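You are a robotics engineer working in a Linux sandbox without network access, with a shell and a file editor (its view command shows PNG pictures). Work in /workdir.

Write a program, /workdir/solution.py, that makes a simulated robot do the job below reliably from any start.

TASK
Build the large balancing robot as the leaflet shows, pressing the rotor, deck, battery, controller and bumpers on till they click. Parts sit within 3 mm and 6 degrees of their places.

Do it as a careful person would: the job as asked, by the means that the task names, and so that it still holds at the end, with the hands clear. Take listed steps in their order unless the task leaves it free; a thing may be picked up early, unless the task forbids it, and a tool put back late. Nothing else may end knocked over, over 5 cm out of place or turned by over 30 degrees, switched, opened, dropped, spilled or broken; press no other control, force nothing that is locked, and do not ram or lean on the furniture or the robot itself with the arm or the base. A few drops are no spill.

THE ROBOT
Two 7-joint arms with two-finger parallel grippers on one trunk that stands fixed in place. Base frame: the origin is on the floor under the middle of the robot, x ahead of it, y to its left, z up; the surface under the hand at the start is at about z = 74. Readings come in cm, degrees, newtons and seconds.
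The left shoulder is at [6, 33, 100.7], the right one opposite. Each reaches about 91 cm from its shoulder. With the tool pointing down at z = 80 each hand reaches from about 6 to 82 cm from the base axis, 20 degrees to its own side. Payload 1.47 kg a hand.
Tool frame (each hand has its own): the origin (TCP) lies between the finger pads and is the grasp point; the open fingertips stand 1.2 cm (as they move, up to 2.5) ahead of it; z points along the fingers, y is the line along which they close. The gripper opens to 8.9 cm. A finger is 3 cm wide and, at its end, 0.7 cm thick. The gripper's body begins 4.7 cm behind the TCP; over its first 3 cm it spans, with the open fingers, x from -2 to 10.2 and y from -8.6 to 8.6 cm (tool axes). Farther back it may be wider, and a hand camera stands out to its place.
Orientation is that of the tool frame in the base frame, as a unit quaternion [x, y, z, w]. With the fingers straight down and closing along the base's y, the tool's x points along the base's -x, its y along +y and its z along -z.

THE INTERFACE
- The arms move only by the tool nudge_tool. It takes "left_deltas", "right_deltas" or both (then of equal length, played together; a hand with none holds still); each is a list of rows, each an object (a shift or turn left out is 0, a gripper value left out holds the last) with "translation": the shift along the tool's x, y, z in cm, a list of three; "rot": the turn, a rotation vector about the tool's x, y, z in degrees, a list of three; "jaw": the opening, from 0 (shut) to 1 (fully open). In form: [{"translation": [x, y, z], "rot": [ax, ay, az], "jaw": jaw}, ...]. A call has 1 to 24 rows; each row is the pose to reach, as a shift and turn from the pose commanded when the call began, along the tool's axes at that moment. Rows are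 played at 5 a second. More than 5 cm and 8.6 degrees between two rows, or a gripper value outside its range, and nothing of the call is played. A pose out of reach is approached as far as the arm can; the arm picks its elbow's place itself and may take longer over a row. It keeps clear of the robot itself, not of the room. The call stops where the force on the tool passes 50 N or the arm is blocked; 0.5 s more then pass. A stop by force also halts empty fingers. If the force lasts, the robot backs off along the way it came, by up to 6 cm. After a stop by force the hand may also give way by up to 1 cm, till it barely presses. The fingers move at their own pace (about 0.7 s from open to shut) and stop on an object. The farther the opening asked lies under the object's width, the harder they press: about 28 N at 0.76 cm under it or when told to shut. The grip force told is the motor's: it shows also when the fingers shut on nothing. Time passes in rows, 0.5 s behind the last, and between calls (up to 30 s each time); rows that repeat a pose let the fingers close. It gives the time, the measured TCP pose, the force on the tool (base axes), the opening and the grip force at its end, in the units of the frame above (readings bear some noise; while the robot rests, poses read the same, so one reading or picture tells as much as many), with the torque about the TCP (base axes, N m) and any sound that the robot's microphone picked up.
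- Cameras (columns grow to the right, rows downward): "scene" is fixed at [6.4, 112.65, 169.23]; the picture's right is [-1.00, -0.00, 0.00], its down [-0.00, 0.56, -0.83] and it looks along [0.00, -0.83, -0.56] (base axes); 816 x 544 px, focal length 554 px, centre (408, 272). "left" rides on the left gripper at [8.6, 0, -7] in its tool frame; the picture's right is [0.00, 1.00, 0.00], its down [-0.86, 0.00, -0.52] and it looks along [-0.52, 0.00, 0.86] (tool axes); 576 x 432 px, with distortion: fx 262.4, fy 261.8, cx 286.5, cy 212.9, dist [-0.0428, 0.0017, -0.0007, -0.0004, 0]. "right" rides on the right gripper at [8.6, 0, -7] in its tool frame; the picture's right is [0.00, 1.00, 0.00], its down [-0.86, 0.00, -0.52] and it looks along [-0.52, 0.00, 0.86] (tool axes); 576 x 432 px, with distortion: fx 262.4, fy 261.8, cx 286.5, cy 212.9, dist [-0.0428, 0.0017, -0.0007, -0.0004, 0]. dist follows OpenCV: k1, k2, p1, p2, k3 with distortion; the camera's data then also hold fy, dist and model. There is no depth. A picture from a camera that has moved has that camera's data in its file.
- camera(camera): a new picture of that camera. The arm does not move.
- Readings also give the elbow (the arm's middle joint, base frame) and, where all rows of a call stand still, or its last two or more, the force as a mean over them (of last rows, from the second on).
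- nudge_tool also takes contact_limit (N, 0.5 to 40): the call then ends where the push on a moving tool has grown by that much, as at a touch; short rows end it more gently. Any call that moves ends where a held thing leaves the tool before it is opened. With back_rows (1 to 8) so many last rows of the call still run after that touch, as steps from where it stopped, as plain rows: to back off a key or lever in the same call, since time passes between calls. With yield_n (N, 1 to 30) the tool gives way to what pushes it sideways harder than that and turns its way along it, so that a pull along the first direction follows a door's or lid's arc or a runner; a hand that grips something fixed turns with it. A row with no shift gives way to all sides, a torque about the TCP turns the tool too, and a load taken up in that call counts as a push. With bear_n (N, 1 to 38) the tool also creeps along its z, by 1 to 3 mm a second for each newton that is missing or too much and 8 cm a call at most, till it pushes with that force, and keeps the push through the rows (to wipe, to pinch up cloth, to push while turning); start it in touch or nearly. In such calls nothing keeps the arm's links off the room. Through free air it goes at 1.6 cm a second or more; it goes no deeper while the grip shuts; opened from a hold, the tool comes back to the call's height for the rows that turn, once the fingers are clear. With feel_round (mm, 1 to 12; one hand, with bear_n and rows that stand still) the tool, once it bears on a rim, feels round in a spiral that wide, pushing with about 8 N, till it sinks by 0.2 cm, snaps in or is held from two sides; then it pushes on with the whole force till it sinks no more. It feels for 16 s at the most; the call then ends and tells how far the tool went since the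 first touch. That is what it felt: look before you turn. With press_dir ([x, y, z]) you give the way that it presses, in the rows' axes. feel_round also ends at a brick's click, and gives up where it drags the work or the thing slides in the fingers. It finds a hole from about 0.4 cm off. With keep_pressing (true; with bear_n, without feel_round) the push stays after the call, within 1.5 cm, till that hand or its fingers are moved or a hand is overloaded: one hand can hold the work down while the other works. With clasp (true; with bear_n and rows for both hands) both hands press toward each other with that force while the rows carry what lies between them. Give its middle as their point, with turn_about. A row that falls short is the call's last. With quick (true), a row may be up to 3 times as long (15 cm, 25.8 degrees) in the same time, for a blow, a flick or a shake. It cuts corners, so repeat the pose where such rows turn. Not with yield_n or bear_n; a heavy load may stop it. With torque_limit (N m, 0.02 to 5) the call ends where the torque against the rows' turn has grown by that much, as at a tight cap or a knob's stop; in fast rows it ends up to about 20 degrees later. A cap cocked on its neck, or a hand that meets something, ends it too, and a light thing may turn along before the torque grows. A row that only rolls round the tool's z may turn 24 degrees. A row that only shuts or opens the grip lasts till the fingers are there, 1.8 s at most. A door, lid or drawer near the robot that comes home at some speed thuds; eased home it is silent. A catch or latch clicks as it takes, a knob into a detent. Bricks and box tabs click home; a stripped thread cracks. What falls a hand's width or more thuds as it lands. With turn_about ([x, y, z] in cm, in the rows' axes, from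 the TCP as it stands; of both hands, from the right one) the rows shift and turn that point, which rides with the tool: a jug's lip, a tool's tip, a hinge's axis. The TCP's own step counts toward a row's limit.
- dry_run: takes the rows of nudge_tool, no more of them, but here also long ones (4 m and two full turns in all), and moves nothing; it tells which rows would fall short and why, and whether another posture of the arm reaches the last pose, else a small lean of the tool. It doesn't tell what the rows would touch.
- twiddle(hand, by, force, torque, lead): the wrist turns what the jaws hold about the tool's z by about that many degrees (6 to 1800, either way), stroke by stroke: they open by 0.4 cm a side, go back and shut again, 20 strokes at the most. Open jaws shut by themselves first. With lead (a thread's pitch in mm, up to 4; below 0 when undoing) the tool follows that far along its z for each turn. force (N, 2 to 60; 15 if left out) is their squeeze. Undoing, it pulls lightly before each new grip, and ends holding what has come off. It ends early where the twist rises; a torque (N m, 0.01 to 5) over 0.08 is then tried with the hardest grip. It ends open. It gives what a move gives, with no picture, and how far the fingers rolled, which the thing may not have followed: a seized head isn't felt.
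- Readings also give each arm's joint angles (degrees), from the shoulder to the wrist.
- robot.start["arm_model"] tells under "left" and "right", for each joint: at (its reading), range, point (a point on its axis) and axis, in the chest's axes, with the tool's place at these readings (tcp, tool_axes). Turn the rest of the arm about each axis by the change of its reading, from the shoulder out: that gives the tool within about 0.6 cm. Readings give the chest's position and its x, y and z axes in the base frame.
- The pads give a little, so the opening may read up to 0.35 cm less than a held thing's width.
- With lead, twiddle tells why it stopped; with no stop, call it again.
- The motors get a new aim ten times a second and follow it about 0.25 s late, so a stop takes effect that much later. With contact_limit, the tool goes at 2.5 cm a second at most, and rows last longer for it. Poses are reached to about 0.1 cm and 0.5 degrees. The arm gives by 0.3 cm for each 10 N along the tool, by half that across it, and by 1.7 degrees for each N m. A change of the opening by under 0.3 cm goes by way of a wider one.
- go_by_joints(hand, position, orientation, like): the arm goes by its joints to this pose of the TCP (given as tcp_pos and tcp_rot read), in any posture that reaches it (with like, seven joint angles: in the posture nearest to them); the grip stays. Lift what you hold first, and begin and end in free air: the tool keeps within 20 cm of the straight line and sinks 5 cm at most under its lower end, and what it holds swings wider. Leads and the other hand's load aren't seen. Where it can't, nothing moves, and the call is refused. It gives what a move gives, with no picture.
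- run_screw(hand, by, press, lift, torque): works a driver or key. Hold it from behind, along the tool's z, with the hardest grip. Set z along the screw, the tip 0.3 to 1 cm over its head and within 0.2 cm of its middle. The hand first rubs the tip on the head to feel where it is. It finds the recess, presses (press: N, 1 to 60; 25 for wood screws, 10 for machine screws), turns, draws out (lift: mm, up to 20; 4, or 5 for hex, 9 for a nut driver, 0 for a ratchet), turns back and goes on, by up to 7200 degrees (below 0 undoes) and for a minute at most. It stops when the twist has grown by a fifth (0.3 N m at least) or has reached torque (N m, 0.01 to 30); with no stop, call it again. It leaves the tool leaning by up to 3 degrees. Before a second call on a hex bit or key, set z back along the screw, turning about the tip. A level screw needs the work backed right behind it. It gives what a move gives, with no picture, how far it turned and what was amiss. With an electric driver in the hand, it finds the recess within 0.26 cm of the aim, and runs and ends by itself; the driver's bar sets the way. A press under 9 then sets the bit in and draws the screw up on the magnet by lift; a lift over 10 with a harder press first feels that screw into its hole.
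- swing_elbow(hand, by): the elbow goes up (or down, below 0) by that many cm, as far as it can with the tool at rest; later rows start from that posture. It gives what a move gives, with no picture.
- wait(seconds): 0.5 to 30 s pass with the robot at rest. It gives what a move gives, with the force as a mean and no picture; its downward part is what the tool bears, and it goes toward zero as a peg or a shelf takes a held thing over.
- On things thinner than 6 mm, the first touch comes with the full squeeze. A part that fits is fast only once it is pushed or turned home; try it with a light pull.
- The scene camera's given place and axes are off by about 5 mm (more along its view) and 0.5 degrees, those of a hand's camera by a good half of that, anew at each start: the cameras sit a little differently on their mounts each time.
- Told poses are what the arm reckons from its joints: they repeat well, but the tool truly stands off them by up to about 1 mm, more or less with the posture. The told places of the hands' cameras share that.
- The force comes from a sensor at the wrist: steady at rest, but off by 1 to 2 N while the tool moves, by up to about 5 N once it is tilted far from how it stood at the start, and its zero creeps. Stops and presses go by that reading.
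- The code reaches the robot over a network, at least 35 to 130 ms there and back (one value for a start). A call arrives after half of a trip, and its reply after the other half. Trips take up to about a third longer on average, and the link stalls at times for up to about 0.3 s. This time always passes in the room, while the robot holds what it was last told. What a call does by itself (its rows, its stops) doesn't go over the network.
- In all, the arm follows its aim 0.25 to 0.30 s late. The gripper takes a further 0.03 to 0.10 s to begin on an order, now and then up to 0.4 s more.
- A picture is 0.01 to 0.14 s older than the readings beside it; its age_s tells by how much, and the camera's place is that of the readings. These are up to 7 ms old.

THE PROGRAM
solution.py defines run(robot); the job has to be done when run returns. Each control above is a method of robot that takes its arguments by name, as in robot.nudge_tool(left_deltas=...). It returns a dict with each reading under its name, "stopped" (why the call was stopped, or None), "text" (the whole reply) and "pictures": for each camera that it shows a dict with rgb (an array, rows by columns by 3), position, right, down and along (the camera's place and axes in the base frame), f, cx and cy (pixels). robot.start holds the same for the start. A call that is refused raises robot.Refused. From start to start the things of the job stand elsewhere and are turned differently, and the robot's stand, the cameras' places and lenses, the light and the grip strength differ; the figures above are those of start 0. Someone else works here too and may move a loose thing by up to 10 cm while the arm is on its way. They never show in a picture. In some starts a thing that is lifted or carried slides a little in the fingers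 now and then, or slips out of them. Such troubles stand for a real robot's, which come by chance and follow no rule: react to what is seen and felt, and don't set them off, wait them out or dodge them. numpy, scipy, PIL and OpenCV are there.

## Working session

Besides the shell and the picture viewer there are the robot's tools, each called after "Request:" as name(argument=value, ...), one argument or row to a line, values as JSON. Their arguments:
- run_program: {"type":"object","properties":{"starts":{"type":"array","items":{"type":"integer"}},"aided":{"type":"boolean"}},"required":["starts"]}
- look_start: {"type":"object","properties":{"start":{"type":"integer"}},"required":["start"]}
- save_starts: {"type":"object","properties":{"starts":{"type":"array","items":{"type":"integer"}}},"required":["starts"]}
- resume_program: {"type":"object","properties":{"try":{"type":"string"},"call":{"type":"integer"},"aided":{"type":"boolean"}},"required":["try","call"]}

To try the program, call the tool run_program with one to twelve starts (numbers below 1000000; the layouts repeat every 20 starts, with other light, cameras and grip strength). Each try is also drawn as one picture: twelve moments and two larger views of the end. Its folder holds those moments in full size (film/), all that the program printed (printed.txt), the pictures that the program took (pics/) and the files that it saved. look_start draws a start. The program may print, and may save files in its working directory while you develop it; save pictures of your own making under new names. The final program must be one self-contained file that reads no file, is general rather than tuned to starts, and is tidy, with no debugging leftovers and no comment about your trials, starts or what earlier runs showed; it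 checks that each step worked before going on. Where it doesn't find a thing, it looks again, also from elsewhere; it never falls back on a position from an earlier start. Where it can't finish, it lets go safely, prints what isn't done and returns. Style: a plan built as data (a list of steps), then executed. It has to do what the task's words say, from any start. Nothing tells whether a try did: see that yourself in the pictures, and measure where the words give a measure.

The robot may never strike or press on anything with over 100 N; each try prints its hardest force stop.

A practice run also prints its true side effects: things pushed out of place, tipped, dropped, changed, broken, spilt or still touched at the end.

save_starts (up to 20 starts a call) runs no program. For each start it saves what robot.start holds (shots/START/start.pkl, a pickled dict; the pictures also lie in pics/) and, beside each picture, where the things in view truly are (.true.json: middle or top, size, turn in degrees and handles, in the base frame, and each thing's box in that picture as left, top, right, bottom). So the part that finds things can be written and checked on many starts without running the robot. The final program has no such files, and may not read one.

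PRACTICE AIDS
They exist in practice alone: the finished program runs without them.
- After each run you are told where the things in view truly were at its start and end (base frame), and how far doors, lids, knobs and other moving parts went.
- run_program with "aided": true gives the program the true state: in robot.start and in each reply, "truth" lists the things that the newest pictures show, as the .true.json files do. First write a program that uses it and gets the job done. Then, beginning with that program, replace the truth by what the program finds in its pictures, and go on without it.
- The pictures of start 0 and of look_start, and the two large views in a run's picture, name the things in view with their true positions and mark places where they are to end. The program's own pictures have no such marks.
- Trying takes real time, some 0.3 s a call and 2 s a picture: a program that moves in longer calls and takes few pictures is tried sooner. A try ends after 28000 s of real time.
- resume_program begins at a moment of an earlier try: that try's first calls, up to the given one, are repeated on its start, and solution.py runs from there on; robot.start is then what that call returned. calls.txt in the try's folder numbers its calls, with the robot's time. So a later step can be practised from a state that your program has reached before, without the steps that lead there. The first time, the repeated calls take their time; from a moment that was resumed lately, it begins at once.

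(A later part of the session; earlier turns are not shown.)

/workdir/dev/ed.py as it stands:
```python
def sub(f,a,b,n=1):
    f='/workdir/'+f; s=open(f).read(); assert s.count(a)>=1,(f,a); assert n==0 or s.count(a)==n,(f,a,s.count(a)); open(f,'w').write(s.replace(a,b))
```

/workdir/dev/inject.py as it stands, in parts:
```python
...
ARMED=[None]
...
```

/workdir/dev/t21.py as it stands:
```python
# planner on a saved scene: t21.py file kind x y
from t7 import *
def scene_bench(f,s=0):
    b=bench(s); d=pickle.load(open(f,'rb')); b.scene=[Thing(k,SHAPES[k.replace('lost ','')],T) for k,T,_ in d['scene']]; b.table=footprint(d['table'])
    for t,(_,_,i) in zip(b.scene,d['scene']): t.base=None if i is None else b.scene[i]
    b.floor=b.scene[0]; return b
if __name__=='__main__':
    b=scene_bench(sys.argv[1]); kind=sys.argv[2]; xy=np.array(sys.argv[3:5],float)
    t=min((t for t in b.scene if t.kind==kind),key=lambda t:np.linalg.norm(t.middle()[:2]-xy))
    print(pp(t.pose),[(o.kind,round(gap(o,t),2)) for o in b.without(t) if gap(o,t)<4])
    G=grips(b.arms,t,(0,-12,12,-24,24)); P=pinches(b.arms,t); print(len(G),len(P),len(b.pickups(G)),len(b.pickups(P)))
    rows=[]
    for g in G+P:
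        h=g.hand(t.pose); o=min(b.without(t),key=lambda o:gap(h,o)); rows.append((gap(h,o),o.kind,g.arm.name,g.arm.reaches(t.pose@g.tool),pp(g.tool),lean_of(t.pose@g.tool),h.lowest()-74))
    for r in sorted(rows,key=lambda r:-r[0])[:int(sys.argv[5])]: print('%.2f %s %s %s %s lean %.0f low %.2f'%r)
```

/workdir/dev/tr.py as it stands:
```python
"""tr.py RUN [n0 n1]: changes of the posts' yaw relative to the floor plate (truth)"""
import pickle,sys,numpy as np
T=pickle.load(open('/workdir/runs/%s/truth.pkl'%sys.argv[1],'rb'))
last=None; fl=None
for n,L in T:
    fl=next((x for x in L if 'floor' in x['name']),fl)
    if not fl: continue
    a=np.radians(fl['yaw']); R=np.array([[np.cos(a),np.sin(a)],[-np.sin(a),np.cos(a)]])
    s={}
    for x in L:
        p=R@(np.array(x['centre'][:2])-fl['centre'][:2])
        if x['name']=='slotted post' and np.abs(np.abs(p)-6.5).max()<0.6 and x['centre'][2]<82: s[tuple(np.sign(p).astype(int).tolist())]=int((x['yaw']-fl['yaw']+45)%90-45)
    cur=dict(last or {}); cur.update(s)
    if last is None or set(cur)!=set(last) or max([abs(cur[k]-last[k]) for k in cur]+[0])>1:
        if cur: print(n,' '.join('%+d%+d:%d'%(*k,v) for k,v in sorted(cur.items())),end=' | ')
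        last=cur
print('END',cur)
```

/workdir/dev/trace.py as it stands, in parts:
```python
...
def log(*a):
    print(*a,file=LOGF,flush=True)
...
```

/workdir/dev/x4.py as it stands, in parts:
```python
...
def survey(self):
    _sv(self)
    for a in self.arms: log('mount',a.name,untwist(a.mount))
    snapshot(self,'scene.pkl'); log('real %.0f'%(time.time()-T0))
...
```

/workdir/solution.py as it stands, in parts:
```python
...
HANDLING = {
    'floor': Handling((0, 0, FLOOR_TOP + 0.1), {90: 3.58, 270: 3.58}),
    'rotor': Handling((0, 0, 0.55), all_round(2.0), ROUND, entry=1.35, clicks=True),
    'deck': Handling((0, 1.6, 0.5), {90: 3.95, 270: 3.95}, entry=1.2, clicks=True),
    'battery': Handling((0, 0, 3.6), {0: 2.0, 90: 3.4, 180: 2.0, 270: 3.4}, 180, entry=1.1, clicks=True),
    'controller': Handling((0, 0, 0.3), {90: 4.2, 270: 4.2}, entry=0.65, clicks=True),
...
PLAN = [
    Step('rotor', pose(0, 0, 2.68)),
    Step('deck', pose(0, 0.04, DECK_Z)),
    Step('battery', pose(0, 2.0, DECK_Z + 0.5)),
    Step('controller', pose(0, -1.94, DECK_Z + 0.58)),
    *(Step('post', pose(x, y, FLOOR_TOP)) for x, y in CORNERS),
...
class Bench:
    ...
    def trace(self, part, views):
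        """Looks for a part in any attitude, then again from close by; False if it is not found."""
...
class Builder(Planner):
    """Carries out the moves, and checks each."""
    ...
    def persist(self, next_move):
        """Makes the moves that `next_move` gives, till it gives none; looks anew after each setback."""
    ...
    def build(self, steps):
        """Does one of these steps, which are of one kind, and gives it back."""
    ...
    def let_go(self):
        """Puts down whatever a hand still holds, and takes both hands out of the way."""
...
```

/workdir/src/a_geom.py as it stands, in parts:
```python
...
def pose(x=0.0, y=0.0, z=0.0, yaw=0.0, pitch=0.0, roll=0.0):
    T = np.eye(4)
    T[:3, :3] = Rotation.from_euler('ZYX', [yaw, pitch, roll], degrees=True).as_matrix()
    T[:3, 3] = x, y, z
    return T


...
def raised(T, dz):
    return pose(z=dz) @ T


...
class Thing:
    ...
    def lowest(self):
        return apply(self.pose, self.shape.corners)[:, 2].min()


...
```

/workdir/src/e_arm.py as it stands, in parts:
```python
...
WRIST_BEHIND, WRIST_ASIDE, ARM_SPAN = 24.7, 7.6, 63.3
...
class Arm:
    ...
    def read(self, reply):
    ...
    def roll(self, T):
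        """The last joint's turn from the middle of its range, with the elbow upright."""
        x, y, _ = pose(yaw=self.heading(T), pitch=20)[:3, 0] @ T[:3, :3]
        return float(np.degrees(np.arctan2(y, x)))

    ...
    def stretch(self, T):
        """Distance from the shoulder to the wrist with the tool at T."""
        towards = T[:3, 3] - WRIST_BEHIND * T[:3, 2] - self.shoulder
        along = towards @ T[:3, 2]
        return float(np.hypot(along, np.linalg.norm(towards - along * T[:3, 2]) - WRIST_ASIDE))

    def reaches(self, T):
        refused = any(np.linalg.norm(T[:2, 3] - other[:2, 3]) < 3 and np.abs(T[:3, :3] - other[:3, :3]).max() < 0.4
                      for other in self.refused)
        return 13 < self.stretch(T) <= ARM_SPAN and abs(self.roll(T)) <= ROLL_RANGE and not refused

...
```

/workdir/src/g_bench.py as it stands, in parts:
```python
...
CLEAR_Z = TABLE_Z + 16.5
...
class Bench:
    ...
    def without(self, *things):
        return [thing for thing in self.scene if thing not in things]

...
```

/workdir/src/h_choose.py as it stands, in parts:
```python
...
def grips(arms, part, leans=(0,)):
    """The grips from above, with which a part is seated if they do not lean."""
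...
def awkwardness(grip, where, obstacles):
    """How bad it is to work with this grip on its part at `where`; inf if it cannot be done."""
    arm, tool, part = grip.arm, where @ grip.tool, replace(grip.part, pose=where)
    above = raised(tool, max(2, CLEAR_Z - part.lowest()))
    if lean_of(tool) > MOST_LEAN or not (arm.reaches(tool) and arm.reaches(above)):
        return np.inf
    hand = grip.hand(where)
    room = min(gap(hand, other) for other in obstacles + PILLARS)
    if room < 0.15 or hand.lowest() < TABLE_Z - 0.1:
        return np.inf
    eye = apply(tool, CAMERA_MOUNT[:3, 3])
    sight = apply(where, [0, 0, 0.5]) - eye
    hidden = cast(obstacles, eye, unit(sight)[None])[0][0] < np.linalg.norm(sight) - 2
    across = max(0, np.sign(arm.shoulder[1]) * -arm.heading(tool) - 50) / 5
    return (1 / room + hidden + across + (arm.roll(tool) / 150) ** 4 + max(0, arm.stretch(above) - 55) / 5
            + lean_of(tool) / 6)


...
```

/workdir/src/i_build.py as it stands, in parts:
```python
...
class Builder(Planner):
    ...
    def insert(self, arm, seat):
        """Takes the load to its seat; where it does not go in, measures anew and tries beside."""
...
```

```bash
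cd /workdir && sed -n 336,400p runs/020_start39/trace.txt | cut -c1-200
```

```text
== MOVE drive face left from (59.43 47.43 75.17 | -122.78 0.02 0.07) grip (0.00 -0.00 12.54 | -0.00 0.00 180.00) w 0.3 seat (0.00 6.50 1.58 | 0.00 0.00 0.00) real 920
  #250 l t=539 joints -> [59.42, 47.4, 93.02] [ -22   18    8  101   -2   62 -136] Fz 0.4 w 2.45
  #251 l t=540 n=3 [0. 0. 0.] jaw 1.1 -> [59.41, 47.39, 93.02] F [0.3, -0.3, -0.2] w 1.12
  #252 l t=541 n=1 [0.   0.   0.31] {'lim': 6} -> [59.43, 47.39, 92.67] F [0.0, -0.2, 0.1] w 1.12
  #253 l look
     fit face rack x1 v1 share 0.95 (52.48 51.90 73.95 | -122.72 0.02 0.07) moved [ 0.    0.13 -0.01  0.   -0.    0.06]
     fit drive face x1 v1 share 0.77 (59.56 47.35 75.16 | -122.72 0.02 1.11) moved [-0.    0.01 -0.    1.04 -0.    0.01]
  #254 l t=543 n=3 [-0.01  0.14  1.51] {'lim': 6} -> [59.34, 47.49, 91.2] F [-0.1, -0.4, 0.1] w 1.12
  #255 l t=545 n=4 [0.   0.   2.89] {'lim': 5} -> [59.34, 47.43, 88.3] F [-0.1, -0.6, 0.3] w 1.12
  #256 l t=546 n=5 [0.  0.  0.6] {'lim': 4} -> [59.34, 47.46, 87.71] F [0.2, -0.6, 0.2] w 1.12
  #257 l t=548 n=3 [0. 0. 0.] jaw 0.0 -> [59.36, 47.48, 87.68] F [0.2, -0.1, 0.2] w 0.27
  #258 l t=550 n=6 [-0.   -0.06 -2.98] {'lim': 15} -> [59.37, 47.47, 90.69] F [-0.4, -0.4, -2.0] w 0.27
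  #259 l t=552 n=5 [ -0.01  -0.32 -15.35] -> [59.38, 47.45, 106.04] F [-0.1, -0.4, -1.7] w 0.27
  #260 l t=555 joints -> [58.49, 28.89, 106.08] [ 2  9  3 90 -1 80 11] Fz -1.9 w 0.27
  #261 r t=557 n=3 [0. 0. 0.] jaw 8.9 -> [32.0, -51.97, 106.01] F [0.3, 0.4, 0.2] w 8.87
  #262 r t=560 joints -> [55.44, 11.66, 101.29] [ 25  21  14  92  23  45 124] Fz 0.6 w 8.87
  #263 l look
     fit floor x9 v1 share 0.84 (59.20 22.47 73.91 | 6.19 -0.06 0.07) moved [ 0.01  0.03 -0.09  0.07 -0.06 -0.05]
  #264 r look
     fit floor x9 v1 share 0.85 (59.34 22.67 73.86 | 6.08 -0.22 0.01) moved [ 0.16  0.18 -0.05 -0.06 -0.16 -0.11]
     hold True 1.0s shares [0.81 0.81]  vs gripped [-0.06  0.04  0.02  0.09 -0.02  0.03] foot [-0.07  0.02  0.02]
  #265 l t=565 n=7 [ 0.05 -0.05  5.39] {'lim': 6} -> [58.56, 28.92, 100.58] F [0.1, -0.3, -1.9] w 0.27
  #266 l look
     fit floor x9 v1 share 0.80 (59.21 22.44 73.88 | 6.12 -0.03 0.10) moved [ 0.01 -0.03 -0.12  0.1  -0.03 -0.06]
  #267 r look
     fit floor x9 v1 share 0.85 (59.32 22.66 73.85 | 6.05 -0.21 0.02) moved [ 0.12  0.2  -0.03 -0.08 -0.18 -0.08]
     hold True 1.1s shares [0.82 0.82]  vs gripped [-0.04  0.03  0.01  0.07  0.03  0.03] foot [-0.03  0.02  0.01]
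  #268 l t=571 n=14 [-0.   -0.    1.24] {'lim': 4} -> [58.61, 28.93, 100.02] F [-0.5, -0.1, -1.7] w 0.27 CONTACT row 10
  #269 l t=572 n=3 [ 0.    0.   -0.58] {'lim': 6} -> [58.54, 28.95, 100.64] F [-0.2, -0.4, -1.8] w 0.27
  #270 l look
     fit floor x9 v1 share 0.81 (59.18 22.44 73.90 | 6.14 -0.02 0.10) moved [-0.03  0.   -0.1   0.1  -0.02  0.02]
  #271 r look
     fit floor x9 v1 share 0.85 (59.33 22.67 73.85 | 6.06 -0.21 0.04) moved [ 0.17  0.21 -0.05 -0.07 -0.2  -0.08]
     hold True 0.8s shares [0.84 0.84]  vs gripped [-0.05  0.03  0.07  0.07 -0.07  0.03] foot [-0.06  0.02  0.07]
  #272 l t=577 n=13 [-0.01 -0.    1.12] {'lim': 4} -> [58.56, 28.96, 100.0] F [-0.3, -0.1, -1.5] w 0.27 CONTACT row 9 
  #273 l t=578 n=3 [ 0.   -0.   -0.69] {'lim': 6} -> [58.55, 28.96, 100.67] F [-0.1, -0.6, -1.7] w 0.27
  #274 l look
     fit floor x9 v1 share 0.80 (59.20 22.46 73.90 | 6.13 -0.04 0.12) moved [ 0.02  0.01 -0.1   0.12 -0.04 -0.01]
  #275 r look
     fit floor x9 v1 share 0.85 (59.32 22.65 73.85 | 6.06 -0.21 0.04) moved [ 0.13  0.19 -0.05 -0.08 -0.17 -0.07]
     hold True 1.0s shares [0.82 0.82]  vs gripped [-0.06  0.03  0.    0.08  0.02  0.03] foot [-0.05  0.02  0.  ]
  #276 l t=581 n=1 [0.06 0.01 0.  ] -> [58.55, 28.97, 100.71] F [0.0, 0.1, -2.1] w 0.27
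  #277 l t=582 n=1 [0.06 0.01 0.  ] -> [58.66, 28.97, 100.73] F [-0.3, 0.0, -2.1] w 0.27
  #278 l t=585 n=14 [-0.01  0.    1.27] {'lim': 4} -> [58.67, 28.97, 100.09] F [-0.6, -0.3, -1.8] w 0.27 CONTACT row 11
  #279 l t=586 n=3 [ 0.   -0.   -0.53] {'lim': 6} -> [58.65, 28.97, 100.63] F [-0.2, -0.5, -1.8] w 0.27
  #280 l look
     fit floor x9 v1 share 0.81 (59.19 22.45 73.91 | 6.21 -0.02 0.11) moved [-0.01 -0.   -0.09  0.11 -0.02  0.08]
  #281 r look
     fit floor x9 v1 share 0.85 (59.32 22.66 73.85 | 6.07 -0.21 0.05) moved [ 0.15  0.19 -0.06 -0.06 -0.19 -0.14]
     hold True 0.8s shares [0.82 0.82]  vs gripped [-0.06  0.03  0.06  0.07 -0.09  0.03] foot [-0.08  0.02  0.06]
  #282 l t=589 n=1 [-0.26  0.03 -0.07] {'lim': 6} -> [58.45, 28.9, 100.62] F [-0.6, -0.7, -1.6] w 0.27
  #283 l t=590 n=1 [ 0.   -0.01 -0.  ] -> [58.45, 28.87, 100.69] F [0.0, -0.4, -1.9] w 0.27
  #284 l t=591 n=1 [-0.04 -0.   -0.  ] -> [58.33, 28.88, 100.73] F [0.1, -0.5, -2.0] w 0.27
  #285 l t=592 n=1 [0.05 0.   0.  ] -> [58.34, 28.89, 100.72] F [0.2, -0.4, -2.2] w 0.27
  #286 l t=595 n=14 [-0.01  0.    1.2 ] {'lim': 4} -> [58.45, 28.89, 99.45] F [0.0, -0.1, -1.8] w 0.27
  #287 l t=600 n=23 [-0.05  0.03 10.8 ] {'lim': 6} -> [58.42, 28.87, 88.69] F [0.0, -0.7, -2.0] w 0.27
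  #288 l t=603 n=13 [-0.01  0.    1.2 ] {'lim': 4} -> [58.43, 28.88, 88.07] F [-0.2, -0.4, -1.6] w 0.27 CONTACT row 10
  #289 l t=605 n=3 [0. 0. 0.] jaw 1.1 -> [58.44, 28.88, 88.07] F [-0.2, -0.1, 0.3] w 1.09
  #290 l t=606 n=4 [ 0.    0.   -5.98] -> [58.4, 28.88, 94.06] F [-0.2, -0.3, -0.2] w 1.09
  #291 l look
     fit floor x10 v1 share 0.79 (59.21 22.43 73.90 | 6.13 -0.01 0.17) moved [ 0.01 -0.02 -0.1   0.17 -0.01 -0.08]
  #292 r look
     fit floor x10 v1 share 0.81 (59.30 22.64 73.87 | 6.19 -0.20 0.02) moved [ 0.12  0.2  -0.04 -0.15 -0.18  0.05]
     fit drive face x1 v2 share 0.90 (58.45 28.81 75.49 | 6.06 0.38 -0.12) moved [-0.07 -0.07 -0.01 -0.29  0.39 -0.07]
== MOVE drive face left from (54.83 50.38 75.16 | -122.72 0.02 0.07) grip (-0.00 0.00 12.54 | 180.00 0.00 180.00) w 0.3 seat (6.50 0.00 1.58 | -90.00 0.00 0.00) real 1050
```

```bash
cd /workdir && for s in 35 39 21; do python dev/tr.py 020_start$s 2>&1 | tail -5 | cut -c1-400; done; cd dev; cat > /tmp/q.py <<'EOF'
import sys; sys.path.insert(0,'/workdir/dev')
from t21 import *
b=scene_bench('/workdir/runs/020_start35/scene.pkl',15)
for t in b.scene:
    if t.kind.endswith('face'):
        for g in grips(b.arms[1:],t):
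            T=t.pose@g.tool; A=raised(T,CLEAR_Z-t.lowest()); print(t.kind,t.pose[:2,3].round(1),'%.1f %.1f roll %.0f'%(g.arm.stretch(T),g.arm.stretch(A),g.arm.roll(T)),awkwardness(g,t.pose,b.without(t)))
EOF
python /tmp/q.py
```

```text
203 +1-1:-1 | 224 +1-1:-1 +1+1:0 | 247 -1+1:0 +1-1:-1 +1+1:0 | 268 -1-1:0 -1+1:0 +1-1:-1 +1+1:0 | END {(1, -1): -2, (1, 1): 0, (-1, 1): -1, (-1, -1): -1}
178 -1+1:0 | 200 -1-1:0 -1+1:0 | 222 -1-1:0 -1+1:0 +1+1:0 | 246 -1-1:0 -1+1:0 +1-1:0 +1+1:0 | END {(-1, 1): 1, (-1, -1): 0, (1, 1): 0, (1, -1): 0}
180 +1+1:1 | 202 -1+1:0 +1+1:1 | 225 -1-1:0 -1+1:0 +1+1:1 | 246 -1-1:0 -1+1:0 +1-1:0 +1+1:1 | 321 -1-1:0 -1+1:2 +1-1:-1 +1+1:2 | END {(1, 1): 2, (-1, 1): 2, (-1, -1): -1, (1, -1): 0}
plain face [53.5 40.9] 41.8 47.9 roll 90 1.0411312062717308
plain face [53.5 40.9] 41.8 47.9 roll -90 1.0419298041369363
plain face [59.1 41.9] 47.3 52.7 roll 90 1.0411749296095227
plain face [59.1 41.9] 47.3 52.7 roll -90 1.041885889400993
drive face [64.6 42.8] 53.1 58.4 roll 90 1.3260061111809607
drive face [64.6 42.8] 53.1 58.4 roll -90 1.3266427423949105
drive face [70.1 43.7] 58.6 63.4 roll 90 inf
drive face [70.1 43.7] 58.6 63.4 roll -90 inf
```

```bash
cd /workdir && sed -n 150,156p runs/020_start35/trace.txt | cut -c1-220; sed -n 531,538p runs/020_start39/trace.txt | cut -c1-220; sed -n 418,512p runs/020_start35/trace.txt | grep -v 'fit ' | cut -c1-190
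```

```text
  #103 r t=252 n=5 [-0.   0.   3.6] {'lim': 5} -> [64.85, -25.42, 80.59] F [-0.4, -0.2, 0.3] w 2.81
  #104 r t=254 n=6 [0.  0.  0.6] {'lim': 4} -> [64.91, -25.43, 80.05] F [-0.3, 0.0, 0.2] w 2.81
  #105 r t=256 n=3 [0. 0. 0.] jaw 0.0 -> [64.92, -25.43, 80.05] F [-0.3, -0.1, 0.3] w 2.01
  #106 r t=258 n=6 [-0.  0. -3.] {'lim': 15} -> [64.94, -25.41, 83.09] F [-0.2, -0.1, -0.6] w 2.01
  #107 r t=260 n=6 [  0.02   0.02 -16.55] -> [64.91, -25.42, 99.62] F [-0.1, -0.3, -0.8] w 2.01
  #108 r t=262 joints -> [51.15, 10.62, 99.59] [ 43  32   2  67  -1  80 -31] Fz 0.1 w 0.0 heard: thud stopped (right hand): the held thing left the tool; the commanded pose is now the measured one
!!  Setback the battery left the fingers
  #383 l t=787 n=3 [0.07 0.06 1.46] {'lim': 6} -> [64.71, 1.08, 79.91] F [-0.1, -0.1, -0.3] w 3.28
  #384 l t=789 n=4 [0.  0.  2.3] {'lim': 5} -> [64.72, 1.08, 77.54] F [0.1, -0.7, -0.2] w 3.28
  #385 l t=790 n=5 [-0.   0.   0.6] {'lim': 4} -> [64.71, 1.08, 76.97] F [0.0, -0.3, 0.2] w 3.28
  #386 l t=792 n=3 [0. 0. 0.] jaw 0.0 -> [64.71, 1.08, 76.99] F [-1.1, 0.0, 2.7] w 2.57
  #387 l t=794 n=7 [ 0.   -0.   -3.02] {'lim': 15} -> [64.75, 1.07, 80.0] F [0.3, -0.4, -1.8] w 2.57
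  #388 l t=796 n=6 [  0.03  -0.   -16.2 ] -> [64.68, 1.03, 96.18] F [-0.2, 0.1, -1.4] w 2.57
  #389 l t=798 joints -> [59.18, 22.43, 96.27] [ 12  14   0 100   0  65  17] Fz -0.1 w 0.0 heard: thud stopped (left hand): the held thing left the tool; the commanded pose is now the measured one
!!  Setback the top left the fingers
== MOVE drive face left from (70.21 43.58 75.14 | -80.67 0.01 -0.01) grip (-5.15 0.00 12.47 | 180.00 -14.99 180.00) w 0.3 pass (45.14 -4.80 104.43 | -99.66 -51.86 12.21) real 1086
  #297 r t=645 joints -> [31.99, -52.02, 106.04] [-35 -31  -1 130   0  81   1] Fz 0.3 w 8.87
  #298 l t=648 joints -> [69.76, 46.53, 95.31] [  8  41 -25  66   1  76  88] Fz 0.2 w 1.09
  #299 l t=650 n=3 [0. 0. 0.] jaw 1.3 -> [69.73, 46.65, 95.31] F [-0.8, -0.5, 0.3] w 1.28
  #300 l t=651 n=1 [0. 0. 0.] {'lim': 6} -> [69.74, 46.64, 95.32] F [-0.6, -0.5, 0.5] w 1.28
  #301 l look
  #302 l t=653 n=3 [ 0.09 -0.31  1.53] {'lim': 6} -> [69.33, 47.03, 93.76] F [-0.6, -0.4, 0.4] w 1.28
  #303 l t=656 n=7 [ 0.   -0.    5.87] {'lim': 5} -> [69.17, 48.61, 88.12] F [-0.2, -0.5, 0.3] w 1.28
  #304 l t=658 n=6 [0.  0.  0.6] {'lim': 4} -> [69.14, 48.73, 87.58] F [-0.8, -0.6, 0.0] w 1.28
  #305 l t=659 n=3 [0. 0. 0.] jaw 0.0 -> [69.14, 48.73, 87.59] F [-0.4, -0.2, 0.4] w 0.32
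  #306 l t=661 n=6 [ 0.77  0.05 -2.88] {'lim': 15} -> [69.12, 48.74, 90.53] F [-0.2, -0.3, -2.2] w 0.27
  #307 l t=663 n=6 [  4.35   0.23 -16.12] -> [69.14, 48.72, 107.27] F [-0.6, -0.5, -2.0] w 0.27
  #308 l t=666 joints -> [44.68, 8.25, 107.86] [ 45 -21 -22 129  30  53  96] Fz -2.4 w 0.27
  #309 l look
     hold True 0.6s shares [0.82 0.82] SLID vs gripped [ 0.01 -0.04  2.35  0.11  0.08  0.03] foot [ 0.02 -0.07  2.36]
  #310 r t=668 n=3 [0. 0. 0.] jaw 1.9 -> [32.02, -51.98, 106.02] F [0.0, -0.6, 0.3] w 1.84
  #311 r t=671 joints -> [42.33, -16.28, 125.37] [ 30 -24 -19 103  28  85 101] Fz 0.1 w 1.84
  #312 r t=677 n=8 [-0.01 -0.01 13.02] {'lim': 6} -> [43.66, -8.41, 115.17] F [0.5, -0.4, 0.2] w 1.84
  #313 r look
  #314 r t=679 n=4 [-0.26 -0.01  2.31] {'lim': 6} -> [43.89, -6.72, 113.52] F [0.4, -0.6, 0.0] w 1.84
  #315 r t=681 n=4 [-0.   -0.    2.89] {'lim': 5} -> [44.23, -5.04, 111.18] F [0.4, -0.5, 0.1] w 1.84
  #316 r t=683 n=6 [0.  0.  0.6] {'lim': 4} -> [44.3, -4.78, 110.71] F [0.5, -0.5, 0.1] w 1.84
  #317 r t=684 n=3 [0. 0. 0.] jaw 0.0 -> [44.29, -4.78, 110.7] F [0.5, -0.5, 0.1] w 0.27
  #318 l t=686 n=3 [0. 0. 0.] jaw 1.3 -> [44.67, 8.22, 107.89] F [-0.9, -0.5, 0.0] w 1.28
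  #319 l t=688 n=5 [-0.    0.   -6.62] -> [44.01, 12.28, 113.12] F [-0.3, -1.2, -0.3] w 1.28
  #320 l t=689 n=4 [ 0.    0.01 -8.03] -> [43.16, 17.17, 119.42] F [-0.7, -1.1, -0.1] w 1.28
== MOVE drive face right from (45.63 2.42 100.45 | -85.57 34.73 8.70) grip (-0.01 0.00 12.56 | -0.00 -0.04 180.00) w 0.27 pass (45.75 4.28 104.04 | -75.46 43.09 20.78) real 1164
  #321 l t=692 joints -> [31.96, 52.01, 116.6] [-36 -27   0 109   0  97   0] Fz 0.1 w 1.28
  #322 r t=693 joints -> [43.49, -4.62, 112.6] [ 44 -25 -16 130  37  47  92] Fz -2.1 w 0.27
  #323 r look
     hold True 1.0s shares [0.44 0.69] SLID vs gripped [-0.71  0.04  1.97 -0.17  0.15  0.1 ] foot [-0.67  0.08  1.97]
  #324 l t=696 n=3 [0. 0. 0.] jaw 1.9 -> [31.98, 51.99, 116.61] F [-1.0, -0.5, 0.0] w 1.89
  #325 l t=698 joints -> [40.4, 19.22, 123.98] [ 19 -33 -16 116  36  80  87] Fz -0.3 w 1.89
  #326 l t=704 n=8 [ 0.    0.   13.01] {'lim': 6} -> [42.73, 9.97, 115.08] F [-1.2, -1.1, 0.3] w 1.89
  #327 l look
  #328 l t=706 n=4 [-1.03  0.03  1.96] {'lim': 6} -> [42.96, 7.91, 114.42] F [-0.9, -0.4, -0.5] w 1.89
  #329 l t=708 n=4 [0.   0.   2.89] {'lim': 5} -> [43.49, 5.88, 112.39] F [-1.2, -0.5, -0.2] w 1.89
  #330 l t=709 n=5 [0.  0.  0.6] {'lim': 4} -> [43.59, 5.57, 112.0] F [-1.0, -0.4, 0.3] w 1.89
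  #331 l t=711 n=3 [0. 0. 0.] jaw 0.0 -> [43.61, 5.52, 111.99] F [-1.7, -0.9, -0.7] w 0.27
  #332 r t=712 n=3 [0. 0. 0.] jaw 1.3 -> [43.49, -4.6, 112.59] F [0.6, -0.5, 0.2] w 1.28
  #333 r t=714 n=4 [ 0.    0.   -4.02] -> [42.74, -7.47, 115.37] F [0.6, -0.5, 0.0] w 1.28
  #334 r t=715 n=4 [ 0.   -0.02 -8.02] -> [41.3, -13.17, 120.87] F [0.8, -0.5, -0.1] w 1.28
== MOVE drive face left from (45.90 -3.00 102.97 | -103.12 -40.99 19.23) grip (0.01 0.00 12.54 | 180.00 -0.02 180.00) w 0.27 seat (0.00 6.50 1.58 | 0.00 0.00 0.00) real 1214
  #335 r t=718 joints -> [32.01, -52.03, 120.63] [-35 -23  -1 100   0 104   1] Fz 0.0 w 1.28
  #336 l t=720 joints -> [55.49, 9.42, 106.46] [ 26  14  -1  83   1  83 101] Fz -0.1 w 0.27
  #337 r t=722 n=3 [0. 0. 0.] jaw 8.9 -> [32.05, -51.98, 120.62] F [0.1, -0.6, 0.1] w 8.87
  #338 r t=726 joints -> [38.15, 6.42, 101.28] [  42   -8   16  127  -32   43 -112] Fz -0.4 w 8.87
  #339 l look
  #340 r look
     hold True 3.3s shares [0.4 0.8] SLID vs gripped [-3.53  0.03  0.92 -0.02 33.34 -0.1 ] foot [ 3.37  0.03 -1.14]
!!  Setback the drive face has turned in the fingers
== MOVE drive face left from (56.34 12.62 95.03 | -104.15 33.00 0.10) grip (-3.45 -0.02 11.38 | 179.90 33.32 179.99) w 0.27 pass (46.16 -2.87 103.09 | -98.77 -27.06 18.78) real 1236
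  #341 r t=732 n=4 [-5.    0.06 -8.12] -> [38.14, 6.39, 110.82] F [0.8, -0.4, -0.4] w 8.87
  #342 r t=735 joints -> [31.99, -52.04, 110.79] [-34 -30  -1 121  -1  88   1] Fz -0.1 w 8.87
  #343 l t=736 n=1 [-0.   -0.01 -1.76] -> [55.39, 9.46, 108.14] F [0.1, -0.5, -0.1] w 0.27
  #344 l t=739 joints -> [43.82, 5.52, 111.15] [ 60 -30 -35 137  55  42  69] Fz -2.4 w 0.27
  #345 l look
     hold True 0.1s shares [0.96 0.96]  vs gripped [-0.05 -0.01  0.3   0.34 -0.32  0.03] foot [-0.12 -0.08  0.32]
  #346 r t=741 n=3 [0. 0. 0.] jaw 1.9 -> [32.01, -52.01, 110.81] F [-0.1, -0.2, 0.1] w 1.89
  #347 r t=743 joints -> [41.3, -21.87, 119.44] [ 27 -35 -31 127  46  77  71] Fz 0.4 w 1.89
  #348 r t=749 n=8 [-0.    0.   13.02] {'lim': 6} -> [43.11, -10.4, 113.39] F [0.5, -0.6, 0.6] w 1.89
  #349 r look
  #350 r t=751 n=4 [-0.57 -0.03  2.03] {'lim': 6} -> [43.3, -8.33, 112.96] F [0.8, -0.5, 0.6] w 1.89
  #351 r t=753 n=4 [0.   0.   2.89] {'lim': 5} -> [43.67, -5.87, 111.62] F [0.6, -0.6, 0.6] w 1.89
  #352 r t=755 n=6 [0.  0.  0.6] {'lim': 4} -> [43.78, -5.34, 111.37] F [0.7, -0.6, 0.4] w 1.89
  #353 r t=756 n=3 [0. 0. 0.] jaw 0.0 -> [43.77, -5.34, 111.36] F [0.2, -0.5, 0.6] w 0.27
  #354 l t=758 n=3 [0. 0. 0.] jaw 1.3 -> [43.71, 5.52, 111.17] F [-0.9, -0.6, 0.0] w 1.28
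  #355 l t=760 n=6 [ 0.    0.   -8.15] -> [42.68, 12.74, 114.83] F [-0.5, -1.5, -0.5] w 1.28
  #356 l t=761 n=4 [-0.02  0.03 -8.01] -> [41.58, 19.75, 118.5] F [-1.1, -1.0, -0.3] w 1.28
== MOVE drive face right from (45.68 5.50 105.22 | -64.68 56.14 30.35) grip (-0.03 0.00 12.56 | -0.00 -0.05 180.00) w 0.27 pass (45.75 4.28 104.04 | -75.46 43.10 20.79) real 1287
  #357 l t=762 n=1 [-0.63  0.22 -0.31] -> [41.61, 19.68, 119.31] F [-1.0, -0.8, -0.5] w 1.28
  #358 l t=765 joints -> [31.99, 52.0, 119.24] [-35 -25  -1 103   0 102   0] Fz -0.5 w 1.28
  #359 r t=766 joints -> [43.48, -4.6, 112.71] [ 44 -25 -16 130  37  47  92] Fz -1.9 w 0.27
  #360 r look
     hold True 0.4s shares [0.82 0.82]  vs gripped [-0.01  0.04  0.25 -0.05 -0.19  0.09] foot [-0.06  0.05  0.25]
  #361 l t=768 n=3 [0. 0. 0.] jaw 1.9 -> [32.0, 51.95, 119.23] F [-0.7, -0.4, -0.5] w 1.89
  #362 l t=771 joints -> [40.23, 17.42, 124.85] [ 24 -33 -16 115  34  78  91] Fz -0.6 w 1.89
  #363 l t=776 n=8 [-0.01 -0.01 13.  ] {'lim': 6} -> [42.56, 8.2, 115.88] F [-0.6, -1.1, -0.3] w 1.89
  #364 l look
  #365 l t=778 n=4 [-0.88 -0.02  2.12] {'lim': 6} -> [42.8, 6.12, 115.08] F [-0.9, -0.8, -0.7] w 1.89
  #366 l t=780 n=4 [0.   0.   2.89] {'lim': 5} -> [43.27, 4.14, 113.02] F [-0.7, -0.7, -0.6] w 1.89
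  #367 l t=782 n=6 [-0.  -0.   0.6] {'lim': 4} -> [43.43, 3.78, 112.73] F [-2.0, 2.1, 0.9] w 1.92
  #368 l t=784 n=3 [0. 0. 0.] jaw 0.0 -> [43.45, 3.75, 112.7] F [-1.8, 1.5, 0.9] w 0.27
  #369 r t=785 n=3 [0. 0. 0.] jaw 1.3 -> [43.5, -4.6, 112.63] F [0.5, -0.4, 0.4] w 1.28
  #370 r t=787 n=4 [ 0.    0.   -5.74] -> [42.42, -8.68, 116.62] F [0.4, -0.5, 0.0] w 1.28
  #371 r t=788 n=4 [-0.03 -0.02 -8.06] -> [40.93, -14.32, 122.1] F [0.8, -0.5, 0.4] w 1.28
== MOVE drive face left from (45.75 -4.95 103.68 | -103.17 -41.79 19.39) grip (0.04 0.00 12.60 | 180.00 0.06 180.00) w 0.27 seat (0.00 6.50 1.58 | 0.00 0.00 0.00) real 1327
```

```bash
cd /workdir && python - <<'EOF'
import sys; sys.path.insert(0,'dev')
from ed import sub
sub('src/e_arm.py','''    def reaches(self, T):''','''    def reaches(self, T, span=ARM_SPAN):''')
sub('src/e_arm.py','''13 < self.stretch(T) <= ARM_SPAN and''','''13 < self.stretch(T) <= span and''')
sub('src/h_choose.py','''arm.reaches(above)):''','''arm.reaches(above, ARM_SPAN + 0.8)):''')
EOF
grep -n "reaches(" src/*.py | cut -c1-170
cat > dev/inject2.py <<'EOF'

def _run(robot):
    import traceback
    rnd=np.random.default_rng(SEED+int(abs(robot.start['pictures']['scene']['rgb'][::50,::50].sum())))
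    b=Builder(robot); steps=list(PLAN); b.survey(); b.persist(b.make_room); skip=set()
    for kind in [q.kind for q in PLAN]:
        if kind in skip: continue
        fault=None if rnd.random()>CHANCE.get(kind,0) else ('lift',round(rnd.uniform(0,10),1)) if rnd.random()<0.3 else ('carry',round(rnd.uniform(0.05,0.95),2))
        ARMED[0]=fault; log('==== STEP',kind,fault)
        try:
            steps.remove(b.build([q for q in steps if q.kind==kind]))
            if fault: print(kind,fault,'done')
        except Exception as e:
            print(kind,fault,'FAILED',repr(e)); log(traceback.format_exc())
            ARMED[0]=None; b.let_go()
            lost=[t for t in b.scene if t.kind==kind and t.origin is not None and t.base is None]
            for t in lost: t.kind='lost '+kind; HANDLING[t.kind]=HANDLING[kind]
            skip|={'deck':{'battery','controller'},'post':{'drive face','plain face'},'top':{'bumper'}}.get(kind,set())
    b.let_go()
EOF
cat > mkinj2.sh <<'EOF'
#!/bin/bash
cd /workdir; (cat src/[a-z]_*.py dev/trace.py dev/x4.py dev/inject.py dev/inject2.py; echo "SEED=$1"; echo "CHANCE=$2"; echo "import warnings; warnings.simplefilter('ignore')") > solution.py; python -c "import ast;ast.parse(open('solution.py').read())"
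EOF
chmod +x mkinj2.sh
```

```text
src/e_arm.py:120:    def reaches(self, T, span=ARM_SPAN):
src/g_bench.py:84:            height += next((spare for spare in (3, 2, 1) if arm.reaches(at_height(T, height + spare))), 0)
src/h_choose.py:85:    if lean_of(tool) > MOST_LEAN or not (arm.reaches(tool) and arm.reaches(above, ARM_SPAN + 0.8)):
src/h_choose.py:174:                if all(arm.reaches(T) and lean_of(T) < 95 for arm, T in poses):
src/h_choose.py:295:            if facing > 0.6 and watcher.reaches(T):
```

```bash
cd /workdir && ./mkinj2.sh 1 "{'rotor':.7,'deck':.7,'battery':.5,'controller':.8,'post':.5,'drive face':.4,'plain face':.4,'top':1,'bumper':.7}"
```

```text
(no output)
```

Request:
run_program(
  starts=[44,47,49],
  aided=true,
)

```text
start 44: the program ran to its end; ended at 1763 s after 787 calls; force stops 0; side effects: bot lid was dropped, not set down; bot post3 was dropped, not set down; bot post1 was dropped, not set down; bot drive1 was dropped, not set down; picture: runs/021_start44/film.png
truly, at the start (base frame, cm): cube floor plate middle [51.6, 11.1, 81.5], turned -6.0 degrees; slotted post middle [41.3, 28.3, 81.4], turned -101.0 degrees; slotted post middle [45.8, 27.4, 81.4], turned -101.0 degrees; slotted post middle [50.4, 26.5, 81.4], turned -101.0 degrees; slotted post middle [54.9, 25.6, 81.4], turned -101.0 degrees; plain face middle [44.6, 47.0, 81.2], turned -115.0 degrees; plain face middle [49.7, 44.6, 81.2], turned -115.0 degrees; blue drive face middle [54.1, 42.6, 81.2], turned -115.0 degrees; blue drive face middle [59.2, 40.2, 81.2], turned -115.0 degrees; cube top plate middle [50.2, -13.9, 74.9], turned 85.0 degrees; brass rotor middle [57.7, -34.8, 74.7], turned 17.0 degrees; orange deck middle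 [35.1, -2.5, 74.8], turned 134.0 degrees; black battery middle [65.0, -14.8, 77.2], turned -59.0 degrees; green controller middle [44.5, -28.0, 75.0], turned -91.0 degrees; round bumper middle [77.9, -18.6, 74.7], turned -130.0 degrees; round bumper middle [68.4, -22.2, 74.7], turned -94.0 degrees
truly, at the end (base frame, cm): cube floor plate middle [51.6, 11.1, 81.5], turned -6.0 degrees; slotted post middle [57.4, 3.9, 81.6], turned 177.0 degrees; slotted post middle [58.7, 16.9, 81.6], turned -100.0 degrees; slotted post middle [44.5, 5.3, 81.6], turned -7.0 degrees; plain face middle [50.9, 4.6, 81.6], turned 174.0 degrees; plain face middle [45.1, 11.7, 81.6], turned 84.0 degrees; blue drive face middle [52.2, 16.9, 81.6], turned -6.0 degrees; blue drive face middle [57.3, 10.5, 81.6], turned 84.0 degrees; cube top plate middle [51.6, 11.1, 88.6], turned -96.0 degrees; brass rotor middle [51.6, 11.1, 77.4], turned 105.0 degrees; orange deck middle [51.6, 11.1, 79.6], turned -6.0 degrees; black battery middle [51.8, 13.0, 82.5], turned -6.0 degrees; green controller middle [51.4, 9.2, 80.4], turned -6.0 degrees; round bumper middle [58.7, 16.8, 88.9], turned 91.0 degrees; round bumper middle [57.4, 3.9, 88.9], turned -91.0 degrees; round bumper middle [42.5, 6.9, 74.7], turned 48.0 degrees
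Setback: the deck left the fingers.
deck ('carry', 0.15) done
Setback: the controller left the fingers.
controller ('carry', 0.72) done
Setback: the post left the fingers.
post ('carry', 0.83) done
Setback: the post left the fingers.
post ('carry', 0.13) done
Setback: the drive face left the fingers.
drive face ('carry', 0.45) done
Setback: the plain face left the fingers.
Setback: the top left the fingers.
top ('carry', 0.58) done
Setback: the bumper left the fingers.
bumper ('carry', 0.76) done
Setback: the bumper left the fingers.
bumper ('lift', 7.3) done
bumper ('carry', 0.9) FAILED Unfinished('no hand can bring a bumper to its seat')

start 47: the program ran to its end; ended at 1725 s after 791 calls; force stops 0; side effects: none; picture: runs/021_start47/film.png
truly, at the start (base frame, cm): cube floor plate middle [48.6, 11.7, 81.5], turned -35.0 degrees; slotted post middle [28.5, 30.8, 81.4], turned -98.0 degrees; slotted post middle [33.1, 30.1, 81.4], turned -98.0 degrees; slotted post middle [37.6, 29.4, 81.4], turned -98.0 degrees; slotted post middle [42.2, 28.8, 81.4], turned -98.0 degrees; plain face middle [37.5, 41.7, 81.2], turned -90.0 degrees; plain face middle [43.1, 41.7, 81.2], turned -90.0 degrees; blue drive face middle [48.0, 41.7, 81.2], turned -90.0 degrees; blue drive face middle [53.6, 41.7, 81.2], turned -90.0 degrees; cube top plate middle [48.7, -13.0, 74.9], turned -77.0 degrees; brass rotor middle [31.0, -10.3, 74.7], turned -147.0 degrees; orange deck middle [31.4, 3.7, 74.8], turned -166.0 degrees; black battery middle [46.5, -29.1, 77.2], turned 126.0 degrees; green controller middle [29.8, -29.6, 75.0], turned -84.0 degrees; round bumper middle [40.3, -25.7, 74.7], turned 7.0 degrees; round bumper middle [67.7, -34.1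, 74.7], turned -166.0 degrees
truly, at the end (base frame, cm): cube floor plate middle [48.5, 11.7, 81.5], turned -35.0 degrees; slotted post middle [57.5, 13.2, 81.6], turned -127.0 degrees; slotted post middle [39.5, 10.2, 81.6], turned -36.0 degrees; slotted post middle [50.0, 2.7, 81.6], turned -125.0 degrees; plain face middle [44.8, 6.4, 81.6], turned 145.0 degrees; plain face middle [43.2, 15.5, 81.6], turned 55.0 degrees; blue drive face middle [51.8, 16.5, 81.6], turned -36.0 degrees; blue drive face middle [53.3, 8.4, 81.6], turned -125.0 degrees; cube top plate middle [48.5, 11.7, 88.6], turned -35.0 degrees; brass rotor middle [48.5, 11.7, 77.4], turned -135.0 degrees; orange deck middle [48.5, 11.8, 79.6], turned -35.0 degrees; black battery middle [49.7, 13.3, 82.5], turned 145.0 degrees; green controller middle [47.4, 10.2, 80.4], turned -35.0 degrees; round bumper middle [39.4, 10.2, 88.9], turned 35.0 degrees; round bumper middle [47.0, 20.8, 88.9], turned -64.0 degrees; round bumper middle [50.0, 2.6, 88.9], turned 106.0 degrees
Setback: the rotor is not where it was.
Setback: the controller left the fingers.
controller ('carry', 0.41) done
Setback: the post left the fingers.
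post ('carry', 0.79) done
Setback: the post left the fingers.
post ('carry', 0.38) done
Setback: the plain face left the fingers.
plain face ('lift', 6.2) done
Setback: the plain face left the fingers.
plain face ('carry', 0.62) done
Setback: the top left the fingers.
top ('carry', 0.88) done
Setback: the bumper left the fingers.
bumper ('carry', 0.8) done
Setback: the bumper left the fingers.
bumper ('carry', 0.61) done
Setback: the bumper left the fingers.
bumper ('carry', 0.48) done
Setback: the bumper may not stand upright.

start 49: the program ran to its end; ended at 2469 s after 1142 calls; force stops 0; side effects: bot wheel was dropped, not set down; bot post1 was dropped, not set down; bot drive0 was dropped, not set down; bot post3 was dropped, not set down; bot post2 was dropped, not set down; picture: runs/021_start49/film.png
truly, at the start (base frame, cm): cube floor plate middle [42.3, 1.0, 81.5], turned 128.0 degrees; slotted post middle [34.5, 17.6, 81.4], turned -93.0 degrees; slotted post middle [39.1, 17.4, 81.4], turned -93.0 degrees; slotted post middle [43.7, 17.1, 81.4], turned -93.0 degrees; slotted post middle [48.3, 16.9, 81.4], turned -93.0 degrees; plain face middle [39.2, 36.8, 81.2], turned -119.0 degrees; plain face middle [44.1, 34.0, 81.2], turned -119.0 degrees; blue drive face middle [48.3, 31.7, 81.2], turned -119.0 degrees; blue drive face middle [53.2, 29.0, 81.2], turned -119.0 degrees; cube top plate middle [48.0, -21.5, 74.9], turned -87.0 degrees; brass rotor middle [32.8, -19.4, 74.7], turned 138.0 degrees; orange deck middle [59.5, -51.8, 74.8], turned 153.0 degrees; black battery middle [46.3, -36.6, 77.2], turned -41.0 degrees; green controller middle [32.0, -35.4, 75.0], turned 97.0 degrees; round bumper middle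 [26.7, -47.3, 74.7], turned -104.0 degrees; round bumper middle [44.6, -42.6, 74.7], turned -19.0 degrees
truly, at the end (base frame, cm): cube floor plate middle [42.2, 0.9, 81.5], turned 129.0 degrees; slotted post middle [41.2, -8.2, 81.6], turned -141.0 degrees; slotted post middle [33.1, 1.9, 81.6], turned -141.0 degrees; slotted post middle [51.4, -0.1, 81.6], turned 128.0 degrees; plain face middle [47.4, 5.0, 81.6], turned 129.0 degrees; plain face middle [46.3, -4.2, 81.6], turned 0.0 degrees; blue drive face middle [37.7, -2.7, 81.6], turned -51.0 degrees; blue drive face middle [38.6, 5.4, 81.6], turned 39.0 degrees; cube top plate middle [42.3, 0.9, 88.6], turned -51.0 degrees; brass rotor middle [42.2, 0.9, 77.4], turned -153.0 degrees; orange deck middle [42.2, 0.9, 79.6], turned 129.0 degrees; black battery middle [40.7, -0.3, 82.5], turned 129.0 degrees; green controller middle [43.7, 2.1, 80.4], turned 129.0 degrees; round bumper middle [51.4, -0.1, 88.9], turned -29.0 degrees; round bumper middle [44.3, -38.1, 74.7], turned -4.0 degrees; round bumper middle [41.2, -8.2, 88.9], turned -46.0 degrees
Setback: the rotor left the fingers.
rotor ('carry', 0.15) done
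Setback: the controller left the fingers.
controller ('carry', 0.44) done
Setback: the post left the fingers.
post ('carry', 0.88) done
Setback: the post left the fingers.
Setback: the post left the fingers.
post ('carry', 0.34) done
Setback: the post left the fingers.
post ('carry', 0.47) done
Setback: the drive face left the fingers.
drive face ('carry', 0.33) done
Setback: the plain face left the fingers.
plain face ('lift', 6.1) done
Setback: the top left the fingers.
top ('lift', 6.6) done
Setback: the bumper left the fingers.
Setback: the fingers missed the bumper.
Setback: the fingers missed the bumper.
Setback: the fingers missed the bumper.
Setback: the fingers missed the bumper.
Setback: the fingers missed the bumper.
Setback: the fingers missed the bumper.
Setback: the fingers missed the bumper.
Setback: the fingers missed the bumper.
Setback: the fingers missed the bumper.
Setback: the fingers missed the bumper.
Setback: the fingers missed the bumper.
bumper ('lift', 9.4) FAILED Unfinished('a part could not be fitted in many tries')
Setback: the bumper left the fingers.
Setback: the fingers missed the bumper.
Setback: the fingers missed the bumper.
Setback: the fingers missed the bumper.
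Setback: the fingers missed the bumper.
Setback: the fingers missed the bumper.
Setback: the fingers missed the bumper.
Setback: the fingers missed the bumper.
Setback: the fingers missed the bumper.
Setback: the fingers missed the bumper.
Setback: the fingers missed the bumper.
Setback: the fingers missed the bumper.
bumper ('lift', 3.4) FAILED Unfinished('a part could not be fitted in many tries')
```

```bash
cd /workdir; cat > dev/sm.py <<'EOF'
# compact story of a run: sm.py RUN [kind]
import sys,re
L=open(f'/workdir/runs/{sys.argv[1]}/trace.txt').read().split('\n'); out=[]; on=True
for i,l in enumerate(L):
    if l.startswith('==== STEP'):
        on=len(sys.argv)<3 or any(k in l for k in sys.argv[2:])
        if on: out.append('\n%d %s:'%(i+1,l[10:]))
    elif not on: continue
    elif l.startswith('== MOVE'):
        m=re.match(r'== MOVE (.*) (left|right) from .* w (\S+) (seat|pass|spot)',l); out.append('%s/%s/%s@%d'%('drag' if m[3]=='0' else m[4],m[2][0],m[3],i+1))
    elif l.startswith('!!'): out.append('!'+l.split(' ',3)[3][4:].replace(' the fingers','')[:32]+'!')
    elif 'REFOUND' in l:
        m=re.search(r'(\[.*?\]) tilt (\d+) (.*) real',l); t=re.search(r'tilt (\S+) yaw \S+ off (\S+)',m[3]); out.append('{t%s%s}'%(m[2],' true t%s off %s'%t.groups() if t else ''))
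    elif 'REFUSED' in l: out.append('REFUSED')
print(*out)
EOF
for s in 44 47 49; do echo "--- $s"; python dev/sm.py 021_start$s | grep -v 'None: seat/./[0-9.]*@[0-9]* *$' | cut -c1-600; done
```

```text
--- 44
spot/l/2.19@52 
100 deck ('carry', 0.15): seat/l/3.95@101 !deck left! {t0 true t0 off 0.08} seat/l/3.95@153 
207 controller ('carry', 0.72): seat/r/4.2@208 !controller left! {t0 true t0 off 0.09} seat/l/4.2@257 
284 post ('carry', 0.83): seat/l/1.6@285 !post left! {t89 true t93 off 0.76} pass/l/1.6@335 seat/r/1.6@362 
414 post ('carry', 0.13): seat/l/1.6@415 !post left! {t0 true t0 off 0.17} seat/l/1.6@461 
523 drive face ('carry', 0.45): seat/l/0.3@524 !drive face left! {t87 true t92 off 0.06} pass/l/1.2@570 pass/r/0.27@597 seat/l/0.27@614 
680 plain face None: seat/l/0.3@681 !plain face left! {t71 true t108 off 0.11} pass/l/1.2@723 seat/r/0.27@750 
841 top ('carry', 0.58): seat/r/2.5@842 !top left! {t180 true t180 off 0.18} pass/r/1.62@888 seat/l/2.61@915 
933 bumper ('carry', 0.76): seat/l/2.19@934 !bumper left! {t77 true t0 off 0.28} seat/r/2.19@976 
1001 bumper ('lift', 7.3): seat/r/2.19@1002 !bumper left! {t0 true t0 off 0.09} seat/r/2.19@1042 
1066 bumper None: spot/r/2.19@1067 seat/l/2.19@1086 
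1112 bumper ('carry', 0.9):
--- 47

52 rotor None: seat/r/2.0@53 !rotor is not where it was! {t0 true t0 off 0.08} seat/r/2.0@92 
179 controller ('carry', 0.41): seat/r/4.2@180 !controller left! {t2 true t0 off 0.06} seat/l/4.2@229 
288 post ('carry', 0.79): seat/l/1.6@289 !post left! {t0 true t0 off 0.07} seat/l/1.6@336 
396 post ('carry', 0.38): seat/l/1.6@397 !post left! {t90 true t90 off 0.05} pass/l/1.6@441 pass/r/1.58@468 seat/l/1.58@485 
583 plain face ('lift', 6.2): seat/l/0.3@584 !plain face left! {t0 true t0 off 0.05} seat/l/0.3@628 
667 plain face ('carry', 0.62): seat/l/0.3@668 !plain face left! {t0 true t90 off 0.09} pass/l/0.3@714 seat/r/0.26@741 
768 top ('carry', 0.88): seat/r/2.5@769 !top left! {t9 true t9 off 0.23} seat/l/2.5@816 
844 bumper ('carry', 0.8): seat/r/2.19@845 !bumper left! {t0 true t0 off 0.05} seat/l/2.19@890 
915 bumper ('carry', 0.61): seat/r/2.19@916 !bumper left! {t0 true t0 off 28.35} seat/r/2.19@960 
984 bumper ('carry', 0.48): seat/r/2.19@985 !bumper left! {t0 true t0 off 0.04} seat/r/2.19@1027 
1051 bumper None: spot/r/2.19@1052 !bumper may not stand upright! {t0 true t0 off 18.19} seat/l/2.19@1097
--- 49

52 rotor ('carry', 0.15): seat/r/2.0@53 !rotor left! {t0 true t0 off 0.11} seat/r/2.0@103 
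182 controller ('carry', 0.44): seat/r/4.2@183 !controller left! {t8 true t9 off 0.03} spot/r/4.2@232 seat/r/4.2@252 
279 post ('carry', 0.88): seat/l/1.6@280 !post left! {t86 true t90 off 0.18} pass/l/1.6@332 seat/r/1.59@359 
411 post ('carry', 0.34): seat/l/1.6@412 !post left! {t0 true t0 off 0.10} spot/r/1.6@457 !post left! {t0 true t0 off 0.05} spot/r/1.6@496 seat/r/1.6@516 
548 post ('carry', 0.47): seat/l/1.6@549 !post left! {t0 true t0 off 0.22} spot/r/1.6@595 seat/r/1.6@615 
685 drive face ('carry', 0.33): seat/l/0.3@686 !drive face left! {t77 true t99 off 0.13} pass/l/1.2@732 seat/r/0.3@759 
833 plain face ('lift', 6.1): seat/l/0.3@834 !plain face left! {t1 true t89 off 0.07} seat/l/0.3@878 
917 top ('lift', 6.6): seat/r/2.5@918 !top left! {t0 true t0 off 0.16} seat/r/2.5@963 
1018 bumper ('lift', 9.4): seat/r/2.19@1019 !bumper left! {t173 true t0 off 16.55} pass/r/2.19@1060 !fingers missed the bumper! pass/r/2.18@1088 !fingers missed the bumper! pass/r/2.18@1106 !fingers missed the bumper! pass/r/2.18@1124 !fingers missed the bumper! pass/r/2.18@1142 !fingers missed the bumper! pass/r/2.18@1160 !fingers missed the bumper! pass/r/2.18@1178 !fingers missed the bumper! pass/r/2.18@1196 !fingers missed the bumper! pass/r/2.18@1214 !fingers missed the bumper! pass/r/2.18@1232 !fingers missed the bumper! pass/r/2.18@1250 !fingers missed the bumper! 
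1289 bumper ('lift', 3.4): seat/r/2.19@1290 !bumper left! {t180 true t180 off 0.05} pass/r/2.19@1327 !fingers missed the bumper! pass/r/2.18@1355 !fingers missed the bumper! pass/r/2.18@1373 !fingers missed the bumper! pass/r/2.18@1391 !fingers missed the bumper! pass/r/2.18@1409 !fingers missed the bumper! pass/r/2.18@1427 !fingers missed the bumper! pass/r/2.18@1445 !fingers missed the bumper! pass/r/2.18@1463 !fingers missed the bumper! pass/r/2.18@1481 !fingers missed the bumper! pass/r/2.18@1499 !fingers missed the bumper! pass/r/2.18@1517 !fingers missed the bumper! 
```

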